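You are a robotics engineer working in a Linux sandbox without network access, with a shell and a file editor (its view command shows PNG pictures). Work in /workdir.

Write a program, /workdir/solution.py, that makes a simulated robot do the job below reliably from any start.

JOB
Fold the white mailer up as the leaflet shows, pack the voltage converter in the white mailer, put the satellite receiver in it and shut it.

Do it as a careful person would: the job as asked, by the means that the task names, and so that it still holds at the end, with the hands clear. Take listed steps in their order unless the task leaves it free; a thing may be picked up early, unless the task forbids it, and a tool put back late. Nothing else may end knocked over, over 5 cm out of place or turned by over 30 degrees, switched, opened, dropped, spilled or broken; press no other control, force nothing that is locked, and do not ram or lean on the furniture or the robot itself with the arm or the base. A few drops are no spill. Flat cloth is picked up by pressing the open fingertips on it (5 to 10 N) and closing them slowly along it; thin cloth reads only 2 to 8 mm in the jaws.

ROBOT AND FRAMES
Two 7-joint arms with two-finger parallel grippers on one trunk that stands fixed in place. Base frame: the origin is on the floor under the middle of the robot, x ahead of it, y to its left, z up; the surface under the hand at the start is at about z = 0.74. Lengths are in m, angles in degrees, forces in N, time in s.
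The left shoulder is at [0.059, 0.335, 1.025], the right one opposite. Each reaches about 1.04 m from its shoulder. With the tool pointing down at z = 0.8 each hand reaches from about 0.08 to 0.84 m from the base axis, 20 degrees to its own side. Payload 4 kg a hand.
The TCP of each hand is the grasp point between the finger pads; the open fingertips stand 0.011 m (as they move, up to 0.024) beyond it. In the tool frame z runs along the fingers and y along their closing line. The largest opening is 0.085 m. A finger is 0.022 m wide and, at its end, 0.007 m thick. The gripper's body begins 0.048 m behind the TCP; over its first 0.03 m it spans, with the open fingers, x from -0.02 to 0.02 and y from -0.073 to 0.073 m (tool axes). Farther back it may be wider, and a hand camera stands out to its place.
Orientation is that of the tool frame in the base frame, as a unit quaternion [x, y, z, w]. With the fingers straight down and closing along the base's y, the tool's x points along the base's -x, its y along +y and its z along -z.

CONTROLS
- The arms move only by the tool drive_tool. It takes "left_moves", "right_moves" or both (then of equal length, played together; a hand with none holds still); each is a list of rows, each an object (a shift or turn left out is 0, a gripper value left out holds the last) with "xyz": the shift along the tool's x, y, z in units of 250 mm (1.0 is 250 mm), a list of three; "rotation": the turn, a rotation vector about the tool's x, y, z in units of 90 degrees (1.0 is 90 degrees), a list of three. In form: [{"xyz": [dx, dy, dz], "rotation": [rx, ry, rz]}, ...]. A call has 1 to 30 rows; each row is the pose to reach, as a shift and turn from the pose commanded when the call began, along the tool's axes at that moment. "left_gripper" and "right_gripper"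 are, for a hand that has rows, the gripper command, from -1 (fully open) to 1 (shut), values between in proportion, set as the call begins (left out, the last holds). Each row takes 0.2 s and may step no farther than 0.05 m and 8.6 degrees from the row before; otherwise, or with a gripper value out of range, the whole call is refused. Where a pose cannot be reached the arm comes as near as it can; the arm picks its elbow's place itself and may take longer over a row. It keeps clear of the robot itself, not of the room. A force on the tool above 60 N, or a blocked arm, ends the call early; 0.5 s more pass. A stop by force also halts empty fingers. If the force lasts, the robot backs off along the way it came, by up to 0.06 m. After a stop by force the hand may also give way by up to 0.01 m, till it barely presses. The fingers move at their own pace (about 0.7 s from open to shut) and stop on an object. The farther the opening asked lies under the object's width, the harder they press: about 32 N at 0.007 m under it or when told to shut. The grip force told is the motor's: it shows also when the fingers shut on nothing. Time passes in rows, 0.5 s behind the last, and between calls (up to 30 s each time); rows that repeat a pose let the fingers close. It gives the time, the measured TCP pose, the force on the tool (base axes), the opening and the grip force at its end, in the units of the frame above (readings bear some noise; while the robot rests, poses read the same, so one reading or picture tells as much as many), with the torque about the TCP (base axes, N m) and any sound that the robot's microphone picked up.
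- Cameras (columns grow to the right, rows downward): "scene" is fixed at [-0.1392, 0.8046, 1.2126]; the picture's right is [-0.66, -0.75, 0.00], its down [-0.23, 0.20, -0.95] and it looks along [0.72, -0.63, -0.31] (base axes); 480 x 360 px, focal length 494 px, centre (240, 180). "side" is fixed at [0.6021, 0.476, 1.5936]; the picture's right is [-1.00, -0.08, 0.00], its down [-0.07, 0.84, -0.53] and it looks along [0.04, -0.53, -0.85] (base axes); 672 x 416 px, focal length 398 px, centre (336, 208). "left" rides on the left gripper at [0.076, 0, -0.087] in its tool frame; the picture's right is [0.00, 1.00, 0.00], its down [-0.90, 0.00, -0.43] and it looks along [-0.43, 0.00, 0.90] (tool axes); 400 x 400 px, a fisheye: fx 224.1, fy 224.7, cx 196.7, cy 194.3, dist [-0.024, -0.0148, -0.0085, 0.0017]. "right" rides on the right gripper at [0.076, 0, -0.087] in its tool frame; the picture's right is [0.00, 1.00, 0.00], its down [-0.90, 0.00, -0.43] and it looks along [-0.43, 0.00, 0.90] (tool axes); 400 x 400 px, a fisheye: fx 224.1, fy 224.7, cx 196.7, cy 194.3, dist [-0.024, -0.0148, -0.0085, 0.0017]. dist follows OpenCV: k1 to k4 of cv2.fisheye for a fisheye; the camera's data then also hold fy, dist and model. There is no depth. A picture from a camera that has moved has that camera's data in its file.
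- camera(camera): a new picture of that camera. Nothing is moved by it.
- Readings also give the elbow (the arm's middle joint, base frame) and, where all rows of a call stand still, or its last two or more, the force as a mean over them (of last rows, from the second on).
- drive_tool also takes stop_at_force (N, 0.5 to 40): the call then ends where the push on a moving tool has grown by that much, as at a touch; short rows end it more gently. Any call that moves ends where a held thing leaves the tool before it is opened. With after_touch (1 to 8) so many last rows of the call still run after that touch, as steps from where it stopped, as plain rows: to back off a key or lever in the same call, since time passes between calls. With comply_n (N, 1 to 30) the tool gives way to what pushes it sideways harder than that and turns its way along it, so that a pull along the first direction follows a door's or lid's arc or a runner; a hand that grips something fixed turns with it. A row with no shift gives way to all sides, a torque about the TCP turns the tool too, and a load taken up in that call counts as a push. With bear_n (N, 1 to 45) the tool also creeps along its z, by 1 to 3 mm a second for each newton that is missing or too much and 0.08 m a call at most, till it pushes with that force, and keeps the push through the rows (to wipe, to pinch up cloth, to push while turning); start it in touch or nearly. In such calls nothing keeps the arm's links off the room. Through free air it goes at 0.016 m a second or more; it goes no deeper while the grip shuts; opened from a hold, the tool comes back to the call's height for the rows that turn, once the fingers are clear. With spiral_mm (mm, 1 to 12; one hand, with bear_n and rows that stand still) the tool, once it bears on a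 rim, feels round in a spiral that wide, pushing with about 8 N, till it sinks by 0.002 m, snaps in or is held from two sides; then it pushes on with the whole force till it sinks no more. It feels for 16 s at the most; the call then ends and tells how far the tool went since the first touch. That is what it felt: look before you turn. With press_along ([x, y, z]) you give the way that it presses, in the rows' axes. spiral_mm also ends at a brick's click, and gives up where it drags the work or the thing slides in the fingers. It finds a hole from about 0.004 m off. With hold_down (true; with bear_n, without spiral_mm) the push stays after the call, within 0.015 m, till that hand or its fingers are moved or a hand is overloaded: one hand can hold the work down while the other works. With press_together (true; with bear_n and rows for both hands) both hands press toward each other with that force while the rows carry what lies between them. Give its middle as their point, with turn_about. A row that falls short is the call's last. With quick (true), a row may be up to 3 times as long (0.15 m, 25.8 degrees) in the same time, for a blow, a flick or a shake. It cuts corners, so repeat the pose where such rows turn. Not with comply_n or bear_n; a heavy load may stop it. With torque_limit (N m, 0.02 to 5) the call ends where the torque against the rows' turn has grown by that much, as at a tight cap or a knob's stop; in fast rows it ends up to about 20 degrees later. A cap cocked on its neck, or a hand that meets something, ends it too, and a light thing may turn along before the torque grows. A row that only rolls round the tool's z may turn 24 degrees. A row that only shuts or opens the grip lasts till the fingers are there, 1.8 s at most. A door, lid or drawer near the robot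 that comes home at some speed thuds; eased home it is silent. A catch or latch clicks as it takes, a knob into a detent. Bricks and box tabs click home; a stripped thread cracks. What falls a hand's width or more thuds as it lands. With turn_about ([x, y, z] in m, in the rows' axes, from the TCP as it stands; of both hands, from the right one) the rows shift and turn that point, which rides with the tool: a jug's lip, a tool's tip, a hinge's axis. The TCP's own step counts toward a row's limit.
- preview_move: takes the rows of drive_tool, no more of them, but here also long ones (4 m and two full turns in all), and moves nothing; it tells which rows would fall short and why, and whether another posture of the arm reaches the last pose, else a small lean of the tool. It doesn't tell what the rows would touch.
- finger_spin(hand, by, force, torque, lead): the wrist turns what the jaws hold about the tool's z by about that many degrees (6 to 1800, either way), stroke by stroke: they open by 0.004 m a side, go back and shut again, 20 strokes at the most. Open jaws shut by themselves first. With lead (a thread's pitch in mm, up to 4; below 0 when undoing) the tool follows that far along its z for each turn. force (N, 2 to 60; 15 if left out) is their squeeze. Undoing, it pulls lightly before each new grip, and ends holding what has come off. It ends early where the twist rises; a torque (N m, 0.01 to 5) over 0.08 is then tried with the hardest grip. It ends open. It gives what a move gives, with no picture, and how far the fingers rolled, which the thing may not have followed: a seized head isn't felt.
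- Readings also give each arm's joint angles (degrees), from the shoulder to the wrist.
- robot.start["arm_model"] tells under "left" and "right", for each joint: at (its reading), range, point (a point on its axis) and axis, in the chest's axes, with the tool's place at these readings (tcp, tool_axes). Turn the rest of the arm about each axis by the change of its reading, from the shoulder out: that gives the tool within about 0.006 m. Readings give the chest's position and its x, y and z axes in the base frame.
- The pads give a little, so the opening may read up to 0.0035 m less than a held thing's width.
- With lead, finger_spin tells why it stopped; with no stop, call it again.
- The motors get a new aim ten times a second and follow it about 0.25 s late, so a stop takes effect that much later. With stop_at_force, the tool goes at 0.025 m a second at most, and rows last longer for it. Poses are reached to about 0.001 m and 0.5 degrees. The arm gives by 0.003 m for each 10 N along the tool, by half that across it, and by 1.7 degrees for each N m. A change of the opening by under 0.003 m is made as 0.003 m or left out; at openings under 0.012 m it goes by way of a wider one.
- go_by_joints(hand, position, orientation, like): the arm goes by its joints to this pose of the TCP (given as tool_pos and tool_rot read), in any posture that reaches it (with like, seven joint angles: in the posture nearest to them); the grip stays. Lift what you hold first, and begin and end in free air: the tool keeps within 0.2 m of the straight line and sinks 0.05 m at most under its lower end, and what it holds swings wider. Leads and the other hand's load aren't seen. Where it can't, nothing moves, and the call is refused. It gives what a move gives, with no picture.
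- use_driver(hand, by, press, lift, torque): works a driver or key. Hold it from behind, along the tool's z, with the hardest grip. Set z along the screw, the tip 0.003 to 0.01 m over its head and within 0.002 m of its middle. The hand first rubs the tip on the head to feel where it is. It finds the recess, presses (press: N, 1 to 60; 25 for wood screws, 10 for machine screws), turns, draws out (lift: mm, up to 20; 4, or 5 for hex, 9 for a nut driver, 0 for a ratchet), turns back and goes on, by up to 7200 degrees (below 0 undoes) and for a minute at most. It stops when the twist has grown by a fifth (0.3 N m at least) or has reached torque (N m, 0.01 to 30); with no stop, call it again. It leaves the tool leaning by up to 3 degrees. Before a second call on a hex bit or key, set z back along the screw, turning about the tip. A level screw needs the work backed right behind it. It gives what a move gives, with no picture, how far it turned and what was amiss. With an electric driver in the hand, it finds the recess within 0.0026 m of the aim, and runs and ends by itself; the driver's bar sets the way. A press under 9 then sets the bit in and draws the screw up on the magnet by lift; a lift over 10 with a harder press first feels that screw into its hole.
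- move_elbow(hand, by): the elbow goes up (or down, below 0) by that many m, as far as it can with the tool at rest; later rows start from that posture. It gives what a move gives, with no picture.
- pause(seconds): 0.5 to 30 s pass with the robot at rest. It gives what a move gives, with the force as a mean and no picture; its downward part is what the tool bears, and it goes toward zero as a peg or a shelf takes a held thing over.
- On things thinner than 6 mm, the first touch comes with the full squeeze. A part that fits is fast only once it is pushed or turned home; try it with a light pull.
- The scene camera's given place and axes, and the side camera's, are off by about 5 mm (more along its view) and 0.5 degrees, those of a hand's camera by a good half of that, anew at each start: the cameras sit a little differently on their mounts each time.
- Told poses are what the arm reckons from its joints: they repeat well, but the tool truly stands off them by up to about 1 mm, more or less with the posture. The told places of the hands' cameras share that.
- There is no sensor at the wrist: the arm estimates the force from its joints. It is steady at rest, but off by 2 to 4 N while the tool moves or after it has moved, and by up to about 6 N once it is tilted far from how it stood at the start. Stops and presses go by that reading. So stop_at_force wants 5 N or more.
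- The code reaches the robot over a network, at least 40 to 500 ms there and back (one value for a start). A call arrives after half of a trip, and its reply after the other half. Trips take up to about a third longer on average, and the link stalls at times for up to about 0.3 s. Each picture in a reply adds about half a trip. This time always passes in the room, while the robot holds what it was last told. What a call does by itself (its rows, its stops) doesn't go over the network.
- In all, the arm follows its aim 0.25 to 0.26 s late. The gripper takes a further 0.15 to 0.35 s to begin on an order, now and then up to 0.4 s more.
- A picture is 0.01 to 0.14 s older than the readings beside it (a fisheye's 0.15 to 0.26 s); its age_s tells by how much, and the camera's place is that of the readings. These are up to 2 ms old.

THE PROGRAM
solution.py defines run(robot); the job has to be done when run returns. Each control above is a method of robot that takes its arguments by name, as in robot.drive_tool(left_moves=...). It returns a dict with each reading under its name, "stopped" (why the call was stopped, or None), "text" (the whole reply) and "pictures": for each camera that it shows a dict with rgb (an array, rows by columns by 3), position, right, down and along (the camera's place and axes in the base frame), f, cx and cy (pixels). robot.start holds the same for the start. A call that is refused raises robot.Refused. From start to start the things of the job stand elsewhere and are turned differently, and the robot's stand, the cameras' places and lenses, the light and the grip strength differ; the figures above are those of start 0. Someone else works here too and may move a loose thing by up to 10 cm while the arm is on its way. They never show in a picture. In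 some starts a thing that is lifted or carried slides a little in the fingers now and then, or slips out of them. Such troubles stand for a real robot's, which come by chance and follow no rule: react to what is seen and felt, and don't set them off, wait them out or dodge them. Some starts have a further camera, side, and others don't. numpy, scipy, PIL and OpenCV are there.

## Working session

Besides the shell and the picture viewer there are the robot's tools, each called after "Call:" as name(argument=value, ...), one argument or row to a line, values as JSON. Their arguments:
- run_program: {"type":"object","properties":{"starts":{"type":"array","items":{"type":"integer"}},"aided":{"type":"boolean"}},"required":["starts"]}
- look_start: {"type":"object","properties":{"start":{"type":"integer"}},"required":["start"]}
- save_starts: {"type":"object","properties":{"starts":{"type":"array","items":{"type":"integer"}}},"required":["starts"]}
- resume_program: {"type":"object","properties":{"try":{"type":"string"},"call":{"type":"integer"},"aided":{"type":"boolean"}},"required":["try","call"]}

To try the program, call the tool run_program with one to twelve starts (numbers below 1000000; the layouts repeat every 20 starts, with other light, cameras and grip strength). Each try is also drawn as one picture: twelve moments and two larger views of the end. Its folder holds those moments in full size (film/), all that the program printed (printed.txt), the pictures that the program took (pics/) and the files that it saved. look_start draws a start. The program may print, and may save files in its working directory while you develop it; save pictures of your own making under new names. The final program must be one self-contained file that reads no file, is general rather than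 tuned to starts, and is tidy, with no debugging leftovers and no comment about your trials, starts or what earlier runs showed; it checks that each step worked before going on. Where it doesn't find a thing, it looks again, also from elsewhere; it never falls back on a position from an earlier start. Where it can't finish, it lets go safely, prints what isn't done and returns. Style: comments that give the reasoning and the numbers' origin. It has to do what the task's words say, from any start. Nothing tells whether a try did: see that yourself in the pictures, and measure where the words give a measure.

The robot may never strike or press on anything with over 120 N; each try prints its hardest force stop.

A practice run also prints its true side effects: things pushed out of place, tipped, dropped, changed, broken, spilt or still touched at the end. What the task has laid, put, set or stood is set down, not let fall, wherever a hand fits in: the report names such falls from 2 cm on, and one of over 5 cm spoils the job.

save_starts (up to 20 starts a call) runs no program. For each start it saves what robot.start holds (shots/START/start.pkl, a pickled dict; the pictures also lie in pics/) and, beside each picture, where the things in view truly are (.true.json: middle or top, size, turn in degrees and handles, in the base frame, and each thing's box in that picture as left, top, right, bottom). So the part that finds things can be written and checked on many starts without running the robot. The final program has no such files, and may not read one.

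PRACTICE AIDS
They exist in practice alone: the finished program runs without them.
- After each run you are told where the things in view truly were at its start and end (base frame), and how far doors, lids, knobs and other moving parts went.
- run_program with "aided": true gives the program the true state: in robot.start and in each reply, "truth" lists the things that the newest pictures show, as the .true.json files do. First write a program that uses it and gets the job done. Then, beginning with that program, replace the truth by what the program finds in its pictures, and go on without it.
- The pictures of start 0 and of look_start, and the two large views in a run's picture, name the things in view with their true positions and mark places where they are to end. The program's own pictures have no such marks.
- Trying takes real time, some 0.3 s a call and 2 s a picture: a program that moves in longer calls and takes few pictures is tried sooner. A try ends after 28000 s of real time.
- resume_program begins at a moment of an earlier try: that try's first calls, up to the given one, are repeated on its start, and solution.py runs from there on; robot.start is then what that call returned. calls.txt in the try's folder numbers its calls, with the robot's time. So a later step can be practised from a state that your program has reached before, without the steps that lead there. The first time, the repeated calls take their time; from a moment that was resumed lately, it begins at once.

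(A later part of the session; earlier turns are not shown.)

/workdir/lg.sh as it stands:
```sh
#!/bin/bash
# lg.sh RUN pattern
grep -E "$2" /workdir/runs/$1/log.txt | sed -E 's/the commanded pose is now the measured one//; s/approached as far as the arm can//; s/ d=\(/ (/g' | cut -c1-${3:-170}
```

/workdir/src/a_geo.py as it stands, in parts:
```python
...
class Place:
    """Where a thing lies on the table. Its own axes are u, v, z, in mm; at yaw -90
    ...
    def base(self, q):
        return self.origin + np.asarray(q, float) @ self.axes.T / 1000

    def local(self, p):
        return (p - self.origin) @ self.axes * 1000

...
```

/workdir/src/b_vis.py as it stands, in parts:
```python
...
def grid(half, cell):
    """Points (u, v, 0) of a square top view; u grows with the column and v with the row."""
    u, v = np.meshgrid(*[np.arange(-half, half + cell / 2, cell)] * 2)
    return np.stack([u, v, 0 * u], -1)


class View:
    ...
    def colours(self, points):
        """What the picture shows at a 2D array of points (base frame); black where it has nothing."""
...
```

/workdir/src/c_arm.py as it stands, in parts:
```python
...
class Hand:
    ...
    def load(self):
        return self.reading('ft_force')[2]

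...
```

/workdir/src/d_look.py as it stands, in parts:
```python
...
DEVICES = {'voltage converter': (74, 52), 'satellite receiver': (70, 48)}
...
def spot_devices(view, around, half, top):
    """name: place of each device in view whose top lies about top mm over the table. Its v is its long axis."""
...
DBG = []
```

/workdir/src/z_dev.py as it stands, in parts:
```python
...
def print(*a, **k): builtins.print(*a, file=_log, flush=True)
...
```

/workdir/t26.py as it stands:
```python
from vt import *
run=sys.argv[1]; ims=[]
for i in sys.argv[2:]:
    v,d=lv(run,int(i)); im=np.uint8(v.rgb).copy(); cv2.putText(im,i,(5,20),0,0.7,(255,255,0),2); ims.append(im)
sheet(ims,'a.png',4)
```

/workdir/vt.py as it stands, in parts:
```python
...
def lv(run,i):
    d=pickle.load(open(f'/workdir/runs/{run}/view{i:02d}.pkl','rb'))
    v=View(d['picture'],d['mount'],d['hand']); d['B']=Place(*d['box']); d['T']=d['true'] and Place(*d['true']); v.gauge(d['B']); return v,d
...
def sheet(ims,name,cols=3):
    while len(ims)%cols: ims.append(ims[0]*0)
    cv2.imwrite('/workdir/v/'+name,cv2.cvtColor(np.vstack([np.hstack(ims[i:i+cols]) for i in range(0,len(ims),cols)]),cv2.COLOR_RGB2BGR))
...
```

View /workdir/runs/070_start40/film.png

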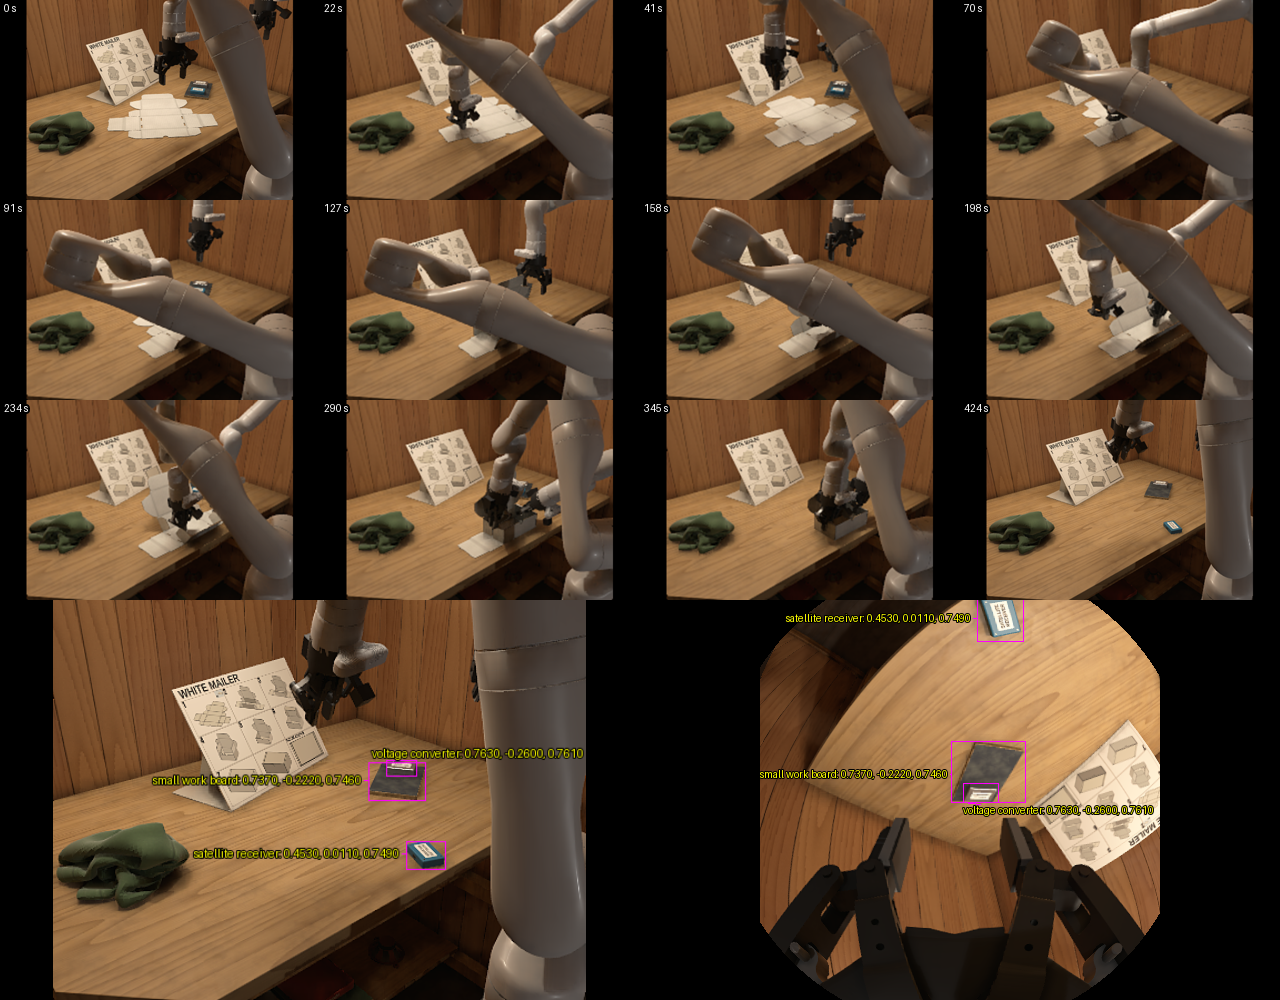

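```bash
cd /workdir; grep -H MOVED runs/070*/log.txt | cut -c10-150 | head -30; for s in 41 49; do echo "--- $s"; ./lg.sh 070_start$s "." 170 | awk '/== fold the tuck/{p=1} p' | head -32; done
```

```text
start40/log.txt:  MOVED [7] white mailer [0.619 0.128 0.741] -> [0.596, 0.095, 0.742] -101.0 hands [0.5692, 0.2174, 0.8468] [0.5855, -0.0558,
start40/log.txt:  MOVED [212] white mailer [0.494 0.03  0.741] -> [0.463, 0.045, 0.741] -113.0 hands [0.5496, 0.1296, 1.0089] [0.4765, -0.16,
start40/log.txt:  MOVED [216] white mailer [0.463 0.045 0.741] -> [0.216, 0.352, 0.544] 65.0 hands [0.5281, 0.2671, 0.9634] [0.452, 0.0161, 0
start40/log.txt:  MOVED [217] white mailer [0.216 0.352 0.544] -> [-0.272, 0.351, 0.079] 112.0 hands [0.5281, 0.2671, 0.9634] [0.452, 0.0163,
start45/log.txt:  MOVED [7] white mailer [0.464 0.137 0.741] -> [0.542, 0.077, 0.742] -79.0 hands [0.5618, 0.1943, 0.8478] [0.546, -0.0785, 0
start45/log.txt:  MOVED [150] white mailer [0.488 0.092 0.741] -> [0.484, 0.124, 0.742] -86.0 hands [0.4854, 0.1728, 1.0009] [0.4846, 0.0258,
start45/log.txt:  MOVED [165] white mailer [0.484 0.128 0.741] -> [0.483, 0.14, 0.742] -87.0 hands [0.482, 0.1724, 0.8074] [0.4854, 0.0065, 0
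start55/log.txt:  MOVED [7] white mailer [0.376 0.112 0.741] -> [0.445, 0.091, 0.742] -84.0 hands [0.47, 0.2186, 0.8475] [0.4684, -0.0539, 0.
start56/log.txt:  MOVED [7] white mailer [0.529 0.061 0.741] -> [0.552, 0.084, 0.742] -100.0 hands [0.5653, 0.224, 0.8467] [0.5843, -0.0478, 
--- 41
[257/54] 560s == fold the tuck flap (0.0,0.4,0.5) 
[263/54] 572s pinch L(90.3,-9.8,42.6) F(0,-2,17) w9.5 o-1 (-0.9,0.9,0.3) LIW=91
[264/55] 572s glance 76 (0.6,0.5,0.4) before (-0.9,0.9,0.3) 
[266/55] 581s flap R(-0.7,1.2,149.0) F(-2,1,2) w0.0 o14 (-0.9,0.9,0.3) L=8 TF=108
[272/57] 591s look 36 (0.4,-1.8,0.1) before (0.3,-0.0,0.0) TF=54
[275/59] 594s look 9 (-7.3,9.6,-8.4) before (0.3,-0.0,0.0) 
[278/61] 596s look 11 (-6.3,13.0,-10.4) before (0.3,-0.0,0.0) 
[281/63] 599s look 4 (12.1,-66.9,23.8) before (0.3,-0.0,0.0) 
[284/65] 601s look 8 (12.7,-60.9,26.7) before (0.3,-0.0,0.0) 
Stopped: the mailer is not to be seen. Not done: fold the tuck flap, shut the lid.
[284/65] 601s END (0.3,-0.0,0.0) 
--- 49
[262/54] 506s == fold the tuck flap (-0.8,-0.0,0.3) 
[268/54] 516s pinch L(90.7,-10.0,41.6) F(0,-4,17) w9.6 o-0 (-0.7,0.1,0.3) 
[269/55] 516s glance 82 (1.1,3.2,-3.2) before (-0.7,0.1,0.3) 
[271/55] 524s flap R(-0.2,1.9,150.9) F(-2,-1,3) w0.0 o15 (1.1,4.1,-2.9) L=6 TF=106
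[277/57] 533s look 116 (0.4,-0.8,0.1) before (0.8,3.5,-3.1) TF=53
[277/57] 533s judge {'flap': 56} 552 (0.4,-0.8,0.1) 
[277/57] 533s == shut the lid (0.4,-0.8,0.1) 
  OFF [278] left 2.0 mm 0.4 deg
[284/57] 544s pinch L(89.9,-9.0,42.5) F(0,-0,2) w9.6 o-1 (0.8,-1.0,0.0) 
[289/59] 550s look 112 (0.5,-2.1,-0.2) before (-0.0,-1.0,0.0) 
  > [290] right hand out of reach, : row 7 (row 7: joint 6 at its end (1 is at the shoulder); short by 0.008 m and 3.0 degrees) [-38.8, 51.4, -50.7, 89.6, 5.3, 56.7, 78.1
  OFF [290] left 144.9 mm 78.0 deg
  OFF [290] right 7.9 mm 3.0 deg
  > [291] right hand out of reach, : row 1 (row 1: joint 6 at its end (1 is at the shoulder); short by 0.008 m and 3.0 degrees) [-35.0, 52.7, -47.7, 86.2, 3.7, 59.4, 71.7
[293/59] 563s tucked R(6.1,-20.0,86.8) F(3,2,19) w43.9 o3 (0.8,6.9,1.7) L=58 TF=106
[294/59] 565s lid down R(4.3,-25.9,78.8) F(1,10,34) w65.3 o3 (1.1,-7.1,1.5) BW=91
  STOP [295] stopped in row 3 (right hand): the held thing left the tool;  [-2.0, -2.7, 3.0] [-0.6, -0.1, 0.4]
[299/61] 572s look 55 (-0.1,-1.6,-0.1) before (-0.8,-11.1,0.4) L=33 TF=60
[302/63] 574s look 29 (10.0,-2.2,-0.3) before (-0.8,-11.1,0.4) 
[305/65] 576s look 21 (10.5,-3.4,0.3) before (-0.8,-11.1,0.4) 
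[308/67] 577s look 20 (10.5,-3.2,0.1) before (-0.8,-11.1,0.4) 
[311/69] 578s look 21 (10.5,-3.2,0.1) before (-0.8,-11.1,0.4) 
Stopped: the mailer is not to be seen. Not done: shut the lid.
[311/69] 578s END (-0.8,-11.1,0.4) 
```

```bash
cd /workdir; ./lg.sh 070_start45 "." 170 | awk '/== lock the right/{p=1} p' | head -34; for s in 40 41 43 49 51 52 54 55 56; do echo "--- $s"; ./lg.sh 070_start$s "RETRY|UPSET|side over|STOP.*(above|blocked)" 130 | head; done
```

```text
[113/32] 226s == lock the right side wall (0.2,0.2,0.1) 
[118/33] 232s glance 64 (-1.1,1.5,-0.3) before (0.3,0.3,0.0) 
[120/33] 238s hook lag=5.7 aimed=-5.5 R(219.2,0.9,-0.8) F(8,-0,-0) w61.4 o44 (0.4,0.3,0.1) 
[121/33] 244s hooktop lag=2.2 R(201.3,0.7,48.0) F(5,1,-1) w61.1 o44 (0.3,0.8,0.0) ROW=3 RWT=26 RIW=15
[123/33] 253s side over R(53.0,-0.3,85.8) F(1,-0,2) w60.7 o44 (0.3,0.8,0.0) RBE=110 ROW=102 RWT=31 RFE=112 RIW=10
[127/35] 260s look 145 (1.3,1.1,0.0) before (0.1,1.0,-0.3) RBE=85 ROW=50 RWT=14 RFE=86 RIW=1
[129/35] 264s ears touch L(89.9,3.4,61.8) F(2,-1,7) w86.9 o-1 (1.5,1.1,0.5) BW=56 FW=62
[130/35] 266s ears L(90.9,0.6,59.2) F(3,-0,4) w60.7 o-1 (1.5,1.1,0.5) BW=71 FW=70
[131/35] 266s ears L(90.7,0.8,56.6) F(2,-1,4) w38.1 o-1 (1.5,1.1,0.5) BW=78 FW=78
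[132/35] 268s ears L(88.0,6.8,46.8) F(3,-1,6) w19.6 o-1 (1.5,1.1,0.3) BW=90 FW=86
[135/35] 278s rolled R(47.8,3.5,49.5) F(2,-0,27) w56.2 o5 (1.5,1.2,0.4) LBE=88 RBE=90 ROW=90 RWT=39 RFE=90 RIW=16
[140/35] 283s squeeze R(121.2,3.1,44.4) F(8,-2,34) w54.8 o5 (1.5,1.2,0.4) ROW=72 RWT=18 RFE=87 RIW=62
  STOP [141] stopped in row 3 (left hand): the held thing left the tool;  [-0.8, 1.5, 2.7] [-1.3, 0.3, 3.8]
[143/35] 287s squeeze R(104.0,2.6,28.7) F(2,2,9) w63.3 o3 (-0.8,0.2,-0.1) BW=86 LBE=91 ROW=87 FW=83 RWT=-2 RIW=83 LFE=90
[145/35] 290s squeeze R(104.7,0.4,26.6) F(1,-0,5) w77.0 o3 (-1.8,0.9,0.2) ROW=85 RWT=16 RIW=62
[147/35] 293s squeeze R(99.7,1.9,27.0) F(5,-2,12) w74.7 o3 (-5.8,2.2,1.1) LBE=95 RWT=12 RIW=66
[149/35] 296s squeeze R(100.8,1.6,27.5) F(4,-0,12) w74.7 o3 (-7.8,2.8,1.7) RIW=69 LFE=93
[149/35] 296s UPSET the inner wall does not come up to the outer one (-7.8,2.8,1.7) 
  MOVED [150] white mailer [0.488 0.092 0.741] -> [0.484, 0.124, 0.742] -86.0 hands [0.4854, 0.1728, 1.0009] [0.4846, 0.0258, 0.776]
  OFF [153] left 3.9 mm 0.2 deg
[156/37] 305s look 96 (-47.8,-1.1,0.5) before (-43.7,-0.9,2.2) BW=65 LBE=86 RBE=85 ROW=51 FW=68 RIW=47 LFE=86
[156/37] 305s judge {'right outer': 90, 'right top': 90, 'right inner': 90, 'front': 90, 'back': 90} 5706 (-47.8,-1.1,0.5) 
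[156/37] 305s RETRY (-47.8,-1.1,0.5) 
[157/38] 305s glance 44 (-42.7,-0.2,0.7) before (-47.8,-1.1,0.5) 
[159/38] 309s ears touch L(89.2,1.0,57.5) F(2,-0,0) w85.1 o0 (-42.7,-0.2,0.8) 
[160/38] 310s ears L(88.7,-0.2,57.2) F(2,-0,-1) w60.3 o0 (-42.7,-0.2,0.8) 
[161/38] 311s ears L(89.0,-0.7,55.0) F(1,-1,-1) w40.3 o0 (-42.7,-0.2,0.8) 
[162/38] 313s ears L(86.9,3.8,43.6) F(2,-1,1) w20.4 o0 (-42.7,-0.2,0.8) 
  MOVED [165] white mailer [0.484 0.128 0.741] -> [0.483, 0.14, 0.742] -87.0 hands [0.482, 0.1724, 0.8074] [0.4854, 0.0065, 0.7886]
[169/38] 323s squeeze R(89.9,0.9,20.1) F(-2,-0,1) w4.4 o1 (-66.2,-2.9,1.6) ROW=16 RWT=53 RIW=22
[169/38] 323s UPSET the side wall is not between the fingers (-66.2,-2.9,1.6) 
[175/40] 332s look 107 (-49.2,1.8,-1.2) before (-65.8,-1.9,1.7) ROW=31 RWT=28 RIW=32
[178/42] 333s look 112 (-53.7,1.9,-1.1) before (-49.2,1.8,-1.2) 
[178/42] 333s judge {'right outer': 90, 'right top': 90, 'right inner': 90, 'front': 90, 'back': 90} 4105 (-53.7,1.9,-1.1) 
--- 40
[129/35] 248s side over R(53.3,0.7,86.8) F(1,-2,3) w60.8 o43 (-1.1,0.6,-0.3) ROW=84 RWT=50 RIW=21 RBE=88
[169/40] 329s side over L(52.7,-0.2,84.9) F(2,-2,2) w60.0 o12 (0.4,2.0,-0.5) LWT=60 LIW=20
[196/44] 377s UPSET a finger came down on the voltage converter (-0.3,-0.7,-0.0) 
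--- 41
[111/29] 261s side over R(53.2,-0.2,85.4) F(1,0,5) w60.5 o43 (0.3,-0.2,0.0) RWT=45 RFE=100 ROW=94 RBE=100
[155/34] 362s side over L(53.2,0.5,86.5) F(3,1,1) w59.8 o12 (1.8,4.0,0.1) LWT=58
--- 43
[109/29] 240s side over R(52.8,0.4,86.5) F(3,0,3) w60.4 o42 (0.3,0.9,-0.2) RBE=100 RWT=41 ROW=95 RFE=101
[151/34] 329s side over L(53.6,-0.4,85.3) F(3,-1,2) w60.0 o13 (1.7,3.0,0.0) LOW=90 LWT=51
--- 49
[119/29] 237s side over R(52.8,-0.4,85.1) F(-1,-1,3) w60.8 o45 (-0.1,0.1,-0.2) RFE=113 ROW=103 RIW=13 RBE=111
[163/34] 324s side over L(54.3,-0.0,86.1) F(0,-2,4) w60.8 o11 (2.7,0.3,-0.3) LOW=90 LWT=45
--- 51
[114/29] 251s side over R(53.4,0.5,85.4) F(1,-2,0) w60.1 o45 (-0.7,0.5,-0.3) RWT=39 RBE=103 ROW=96 RFE=103
[160/34] 343s side over L(53.9,-1.1,85.9) F(1,-2,3) w60.5 o8 (1.8,1.0,0.1) LWT=60
--- 52
[111/29] 251s side over R(52.9,0.7,87.0) F(1,1,4) w60.7 o43 (-0.2,0.4,-0.3) RBE=108 ROW=101 RIW=12 RWT=30 RFE=110
[152/34] 338s side over L(54.7,-0.2,84.8) F(2,2,3) w59.9 o17 (1.3,4.0,0.0) LOW=90 LWT=47 LFE=90
--- 54
[117/33] 290s side over R(53.6,0.0,86.0) F(1,-1,5) w60.1 o43 (0.1,-0.0,-0.2) RBE=112 RWT=28 ROW=103 RIW=11 RFE=115
[166/40] 400s side over L(54.0,0.1,85.6) F(1,-1,3) w60.5 o10 (-0.0,-2.0,0.0) LWT=50 LOW=90
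--- 55
[108/29] 241s side over R(53.4,-0.3,86.5) F(-0,-2,5) w60.7 o42 (0.1,0.6,0.1) RBE=108 ROW=100 RWT=31 RFE=110 RIW=12
[149/34] 328s side over L(53.8,0.5,85.0) F(2,1,1) w60.3 o11 (2.7,-0.7,-0.3) LOW=90 LWT=51 LIW=12 LFE=90
--- 56
[129/35] 274s side over R(52.9,0.6,86.2) F(0,2,1) w60.1 o44 (-1.0,0.4,-0.1) RFE=111 ROW=101 RWT=31 RBE=110 RIW=10
[171/40] 363s side over L(52.5,-0.2,85.0) F(-0,2,4) w60.7 o10 (-0.5,5.0,-0.1) LOW=90 LWT=51
[222/51] 457s UPSET a finger came down on the satellite receiver (-0.8,1.2,0.1) 
```

```bash
cd /workdir; cat ikm.py | head -60; python - <<'EOF'
import pickle,numpy as np
m=pickle.load(open('/workdir/shots/4/start.pkl','rb'))['arm_model']['right']
print(m['range']); print(np.round(m['point'],3).tolist()); print(m['tcp'])
EOF
grep -h "out of reach" runs/070_start49/log.txt | cut -c150-; python t26.py 070_start41 55 56 57 58; python - <<'EOF'
import cv2
a=cv2.imread('/workdir/v/a.png'); cv2.imwrite('/workdir/v/a.png',a[:400])
EOF
```

```text
import numpy as np, builtins
src=open('lib.py').read().replace("_log=open('log.txt','w')","_log=None")
exec(src); print=builtins.print
class Sim:
    def __init__(s,h,q,gain=0.0,pw=3,W=None):
        s.h=h; s.a=Arm(MODEL,h); s.q=np.array(q,float); s.gain=gain; s.pw=pw; s.W=np.ones(7) if W is None else np.array(W,float)
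    def step(s,p,R):
        a=s.a; mid=a.rng.mean(1); half=(a.rng[:,1]-a.rng[:,0])/2
        for k in range(3):
            p0,R0,pts,axs=a.fk(s.q)
            e=np.r_[p-p0,0.3*Rot.from_matrix(R@R0.T).as_rotvec()]
            J=np.r_[np.cross(axs,p0-pts).T,0.3*axs.T]
            Ji=(s.W[:,None]*J.T)@np.linalg.inv(J@(s.W[:,None]*J.T)+1e-6*np.eye(6))
            g=-s.gain*((s.q-mid)/half)**s.pw*(k==0)
            s.q=s.q+np.degrees(Ji@e+(np.eye(7)-Ji@J)@g)
    def go(s,pose):
        p0,R0,_,_=s.a.fk(s.q)
        class A: cmd={s.h:(p0,R0)}
        sw,tw=swing_twist(A,s.h,pose)
        n=int(np.ceil(max(np.linalg.norm(pose[0]-p0)/0.02,np.hypot(np.degrees(np.linalg.norm(sw)),tw)/5)+1e-6))
        for k in range(1,n+1): s.step(p0+(pose[0]-p0)*k/n,Rot.from_rotvec(sw*k/n).as_matrix()@R0@rot([0,0,1],tw*k/n))
        return s.q
    def elbow(s): return s.a.fk(s.q)[2][3]
if __name__=='__main__':
    P=(([0.06,0.03,0.0],tool('front',35)),([0.13,0.07,0.02],tool('front',45)),([0.05,0.03,0.02],tool('front',45,18)),([0.13,-0.07,0.02],tool('front',15)),([0.18,0,0.0],tool('front',3)),([0.09,0,0.06],tool('front',30)),([0.09,0,0.0],tool('front',0)))
    D={('right',0.37):[[-35,23,-58,93,20,75,154],[-8,49,-49,119,22,9,134],[-19,54,-56,119,26,11,140],[-3,46,-39,135,23,-27,146],[13,26,-34,128,10,20,128],[16,31,-25,117,19,34,127],[-10,34,-51,121,4,19,144],[30,38,-24,104,21,43,115]],
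       ('left',0.37):[[-17,13,-8,91,2,76,158],[-37,49,-53,126,7,18,170],[-57,65,-67,115,21,36,170],[-46,54,-55,139,43,-8,153],[-39,29,-62,139,29,24,135],[-26,32,-48,128,38,34,131],[-50,43,-72,127,23,30,148],[-3,33,-41,122,36,38,116]],
       ('right',0.5):[[-24,13,-18,91,4,76,155],[-8,56,-45,95,6,27,157],[-18,60,-53,94,11,30,161],[-15,57,-51,112,33,-2,146],[2,37,-38,108,17,33,135],[7,43,-30,95,24,47,134],[-11,46,-50,98,11,35,148],[22,48,-26,82,22,55,127]],
       ('left',0.5):[[-45,18,-47,90,13,78,146],[-34,60,-59,100,23,36,158],[-47,75,-74,89,30,52,163],[-47,73,-74,115,62,22,138],[-39,51,-72,117,49,47,123],[-30,53,-63,104,53,58,127],[-42,61,-78,103,41,50,137],[-15,53,-60,99,53,61,116]]}
    for (h,x),Q in D.items():
        B=Box(x,0.08,-90); B.o[2]+=0.06
        for i,(q,R) in enumerate(P):
            S=Sim(h,Q[i]); r=S.go(mp(B,h,q,R,(0,0,0.024)))
            print(h,x,np.round(r-Q[i+1]).astype(int).tolist(),np.round(Sim(h,Q[i+1]).elbow(),3))
[[-175.0, 175.0], [-126.0, 126.0], [-175.0, 175.0], [2.0, 145.0], [-175.0, 175.0], [-117.0, 117.0], [-175.0, 175.0]]
[[0.06, -0.33, -0.128], [0.057, -0.334, 0.0], [0.121, -0.388, 0.193], [0.187, -0.43, 0.388], [0.366, -0.337, 0.338], [0.459, -0.292, 0.311], [0.459, -0.292, 0.143]]
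[0.4586, -0.2916, 0.0011]
0 degrees) [4.5, 35.8, -34.1, 68.9, 19.8, 81.1, 138.4] [8.3, 84.2, -63.1, 1.2, 71.3, 101.3, 52.3]
0 degrees) [-38.8, 51.4, -50.7, 89.6, 5.3, 56.7, 78.1] [36.9, 63.9, 16.5, 11.6, -23.6, 116.1, 56.4]
0 degrees) [-35.0, 52.7, -47.7, 86.2, 3.7, 59.4, 71.7] [36.9, 63.9, 16.5, 11.5, -23.5, 116.1, 56.4]
```

View /workdir/v/a.png

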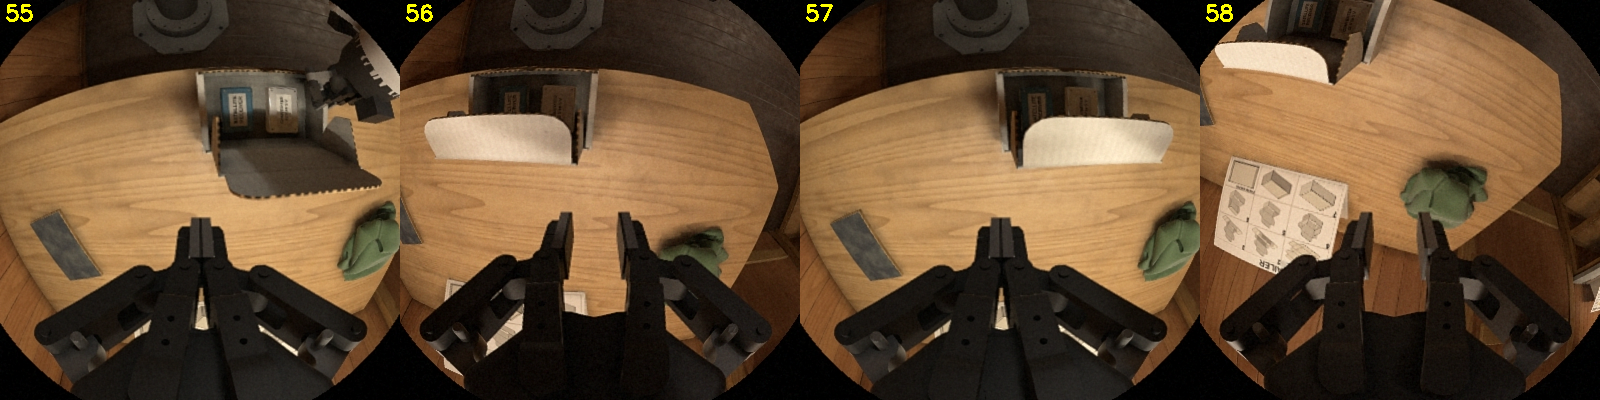

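```bash
cd /workdir; cat vt.py | head -30; cat > t31.py <<'EOF'
from vt import *
import glob,re
for run in sorted(glob.glob('runs/070*'))+['runs/069_start42','runs/069_start51']:
    r=run[5:]
    for l in open(run+'/log.txt'):
        m=re.match(r'\[\d+/(\d+)\].* contrast (\[.*?\])',l)
        if not m: continue
        out=[]
        for i in (int(m[1])-1,int(m[1])):
            v,d=lv(r,i); B=Place(*d['box']); DBG.clear()
            f=spot_devices(v,B,110,21)
            out.append({k[0]:np.round(B.local(p.origin)[:2]).astype(int).tolist() for k,p in f.items()})
        T={k[0]:np.round(B.local(np.array(d['truth'][k]['centre']))[:2]).astype(int).tolist() for k in DEVICES}
        print(r[-2:],m[1],m[2],out,'T',{k:v for k,v in T.items() if abs(v[0])<90})
EOF
python t31.py
```

```text
import sys,pickle,glob,numpy as np,cv2
exec(''.join(open(f).read() for f in sorted(glob.glob('/workdir/src/[a-y]_*.py'))))
from tools_common import project
def note(h,t,*a): print(t,end=' ')
def lv(run,i):
    d=pickle.load(open(f'/workdir/runs/{run}/view{i:02d}.pkl','rb'))
    v=View(d['picture'],d['mount'],d['hand']); d['B']=Place(*d['box']); d['T']=d['true'] and Place(*d['true']); v.gauge(d['B']); return v,d
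def pix(v,P):
    p=dict(v.picture); p.update(position=v.eye,right=v.axes[:,0],down=v.axes[:,1],along=v.axes[:,2]); return project(p,np.asarray(P))
def draw(v,place=None,angles=None,k=2,pts=None):
    im=cv2.resize(np.uint8(v.rgb),None,fx=k,fy=k,interpolation=cv2.INTER_CUBIC)
    if place:
        for n,(c,_) in folded(angles).items():
            for i in range(len(c)):
                q=(pix(v,place.base(np.linspace(c[i-1],c[i],12)))+0.5)*k-0.5
                cv2.polylines(im,[np.int32(q*16)],False,(255,0,0),1,cv2.LINE_AA,4)
    if pts is not None:
        for q in (pix(v,pts)+0.5)*k-0.5: cv2.circle(im,tuple(np.int32(q)),2,(0,255,0),-1)
    return im
def sheet(ims,name,cols=3):
    while len(ims)%cols: ims.append(ims[0]*0)
    cv2.imwrite('/workdir/v/'+name,cv2.cvtColor(np.vstack([np.hstack(ims[i:i+cols]) for i in range(0,len(ims),cols)]),cv2.COLOR_RGB2BGR))
if __name__=='__main__':
    ims=[]
    for i in sys.argv[2:]:
        v,d=lv(sys.argv[1],int(i)); P=d['T'] or d['B']
        r=find_edges(v,P,folded(d['angles']),4)[0]
        ims.append(draw(v,P,d['angles'],1.5,v.eye+r@v.axes.T))
    sheet(ims,'a.png',min(3,len(ims)))
40 46 [0.038 0.04 ] [{}, {}] T {}
41 42 [0.096 0.084] [{}, {}] T {'v': [-38, 4]}
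41 48 [0.187 0.175] [{}, {}] T {'v': [-38, 3], 's': [36, 5]}
43 42 [0.103 0.081] [{'v': [-38, 2]}, {}] T {'v': [-38, 3]}
43 48 [0.173 0.153] [{'v': [-38, 2], 's': [35, 0]}, {'v': [-36, -6], 's': [35, 0]}] T {'v': [-38, 2], 's': [35, 1]}
49 42 [0.076 0.092] [{}, {}] T {'v': [-38, 4]}
49 48 [0.153 0.179] [{}, {}] T {'v': [-38, 5], 's': [36, 3]}
51 42 [0.08  0.071] [{'v': [-36, 2]}, {'v': [-35, 2]}] T {'v': [-37, 2]}
51 48 [0.141 0.133] [{'s': [37, -1], 'v': [-36, 1]}, {'v': [-35, 2], 's': [37, -1]}] T {'v': [-37, 1], 's': [36, 0]}
52 42 [0.072 0.05 ] [{'v': [-37, 2]}, {'v': [-37, 2]}] T {'v': [-37, 2]}
52 48 [0.161 0.116] [{'s': [36, 4], 'v': [-37, 2]}, {'s': [36, 3], 'v': [-37, 2]}] T {'v': [-37, 2], 's': [36, 3]}
54 48 [0.085 0.063] [{'v': [-38, 2]}, {'v': [-37, 3]}] T {'v': [-38, 3]}
54 54 [0.157 0.139] [{'s': [36, 2], 'v': [-38, 2]}, {'s': [36, 3], 'v': [-38, 3]}] T {'v': [-38, 3], 's': [36, 3]}
55 42 [0.081 0.06 ] [{'v': [-38, 5]}, {'v': [-38, 4]}] T {'v': [-38, 5]}
55 48 [0.127 0.125] [{'s': [36, 2], 'v': [-36, 5]}, {'s': [36, 1], 'v': [-36, 4]}] T {'v': [-36, 5], 's': [36, 1]}
56 48 [0.068 0.072] [{'v': [-38, 1]}, {'v': [-36, 0]}] T {'v': [-37, 2]}
56 53 [0.042 0.046] [{}, {}] T {'v': [-36, -4]}
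42 46 [0.083 0.063] [{'v': [-39, 3]}, {'v': [-38, 2]}] T {'v': [-39, 2]}
42 52 [0.165 0.128] [{'s': [37, 0], 'v': [-39, 2]}, {'s': [38, 0], 'v': [-38, 2]}] T {'v': [-38, 2], 's': [37, 1]}
51 43 [0.092 0.07 ] [{'v': [-38, 1]}, {'v': [-37, 3]}] T {'v': [-38, 3]}
51 49 [0.15  0.136] [{'s': [36, 1], 'v': [-35, 1]}, {'v': [-35, 1], 's': [36, 1]}] T {'v': [-36, 2], 's': [36, 2]}
```

```bash
cd /workdir; cat > t32.py <<'EOF'
from vt import *
import glob,re
ims=[]
for run in sorted(glob.glob('runs/070*'))+['runs/069_start42','runs/069_start51']:
    r=run[5:]
    for l in open(run+'/log.txt'):
        m=re.match(r'\[\d+/(\d+)\].* contrast (\[.*?\])',l)
        if not m: continue
        out=[]
        for i in (int(m[1])-1,int(m[1])):
            v,d=lv(r,i); B=Place(*d['box'])
            for u in (-37,36):
                light=np.log(v.colours(B.base(grid(30,1)[:,8:-8]+[u,3,21])).sum(-1)+10)
                g=cv2.GaussianBlur(light,(0,0),1.2)-cv2.GaussianBlur(light,(0,0),4)
                c=g[10:-10,10:-10]
                out.append((c.std(),np.median(np.abs(c))))
            if r[-2:] in('40','41','49','56') and i==int(m[1]): ims.append(np.uint8(np.clip(v.colours(B.base(grid(100,0.75)+[0,0,21]))*1.5,0,255))[::-1])
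        o=np.array(out).reshape(2,2,2)
        print(r[-2:],m[1],'std',np.round(o[...,0].max(0),3),'med',np.round(o[...,1].max(0),3))
sheet(ims,'a.png',4)
EOF
python t32.py
```

```text
40 46 std [0.029 0.032] med [0.018 0.022]
41 42 std [0.098 0.037] med [0.069 0.024]
41 48 std [0.092 0.16 ] med [0.063 0.15 ]
43 42 std [0.078 0.027] med [0.054 0.01 ]
43 48 std [0.071 0.142] med [0.051 0.121]
49 42 std [0.103 0.035] med [0.07  0.018]
49 48 std [0.102 0.16 ] med [0.07  0.134]
51 42 std [0.067 0.007] med [0.038 0.006]
51 48 std [0.073 0.134] med [0.039 0.134]
52 42 std [0.075 0.007] med [0.036 0.006]
52 48 std [0.067 0.133] med [0.035 0.112]
54 48 std [0.071 0.011] med [0.041 0.008]
54 54 std [0.066 0.131] med [0.042 0.129]
55 42 std [0.057 0.005] med [0.041 0.005]
55 48 std [0.058 0.114] med [0.037 0.112]
56 48 std [0.072 0.034] med [0.056 0.009]
56 53 std [0.089 0.035] med [0.062 0.022]
42 46 std [0.074 0.008] med [0.043 0.006]
42 52 std [0.087 0.146] med [0.045 0.133]
51 43 std [0.074 0.007] med [0.038 0.006]
51 49 std [0.074 0.127] med [0.043 0.123]
```

View /workdir/v/a.png

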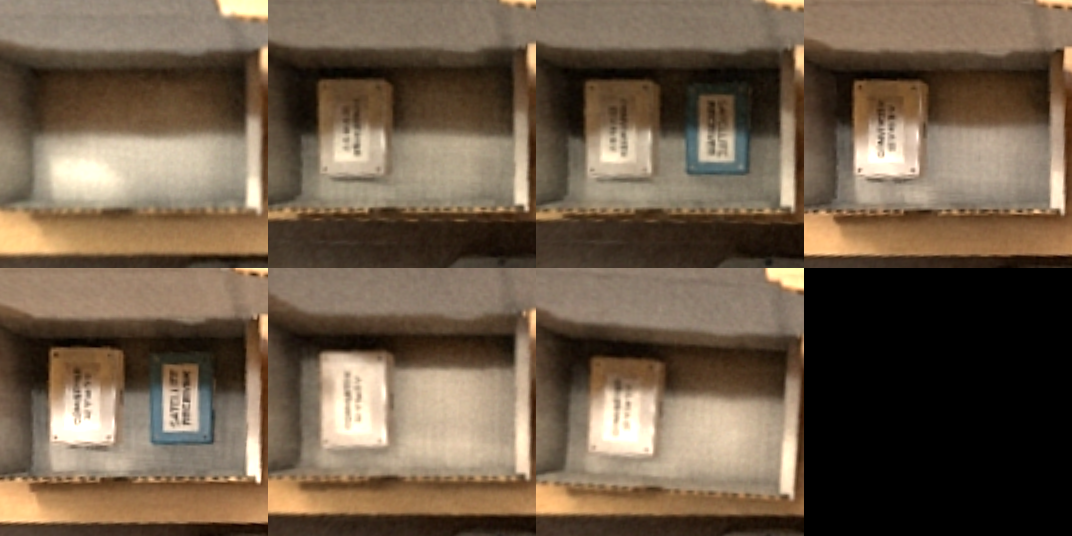

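```bash
cd /workdir; sed -i 's/g=cv2.GaussianBlur(light,(0,0),1.2)-cv2.GaussianBlur(light,(0,0),4)/G=lambda a,b: cv2.GaussianBlur(light,(0,0),a,sigmaY=b)[8:-8,8:-8]/; s/c=g\[10:-10,10:-10\]/c=[(G(1,1)-G(4,1)).std(),(G(1,1)-G(1,4)).std()]/; s/out.append((c.std(),np.median(np.abs(c))))/out.append((min(c),c[0]))/' t32.py; python t32.py | awk '{printf "%s | ", $0; if (NR%2==0) print ""}'
```

```text
40 46 std [0.012 0.01 ] med [0.012 0.01 ] | 41 42 std [0.053 0.017] med [0.09  0.017] | 
41 48 std [0.05  0.079] med [0.083 0.151] | 43 42 std [0.035 0.01 ] med [0.083 0.01 ] | 
43 48 std [0.033 0.078] med [0.075 0.141] | 49 42 std [0.054 0.012] med [0.094 0.012] | 
49 48 std [0.052 0.077] med [0.095 0.157] | 51 42 std [0.035 0.005] med [0.063 0.007] | 
51 48 std [0.034 0.055] med [0.068 0.13 ] | 52 42 std [0.036 0.006] med [0.073 0.007] | 
52 48 std [0.032 0.063] med [0.065 0.13 ] | 54 48 std [0.035 0.009] med [0.066 0.009] | 
54 54 std [0.035 0.05 ] med [0.063 0.126] | 55 42 std [0.029 0.003] med [0.054 0.005] | 
55 48 std [0.025 0.045] med [0.055 0.108] | 56 48 std [0.027 0.008] med [0.067 0.008] | 
56 53 std [0.051 0.012] med [0.073 0.012] | 42 46 std [0.038 0.006] med [0.073 0.007] | 
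42 52 std [0.045 0.068] med [0.083 0.146] | 51 43 std [0.036 0.005] med [0.069 0.007] | 
51 49 std [0.034 0.055] med [0.07  0.123] | 
```

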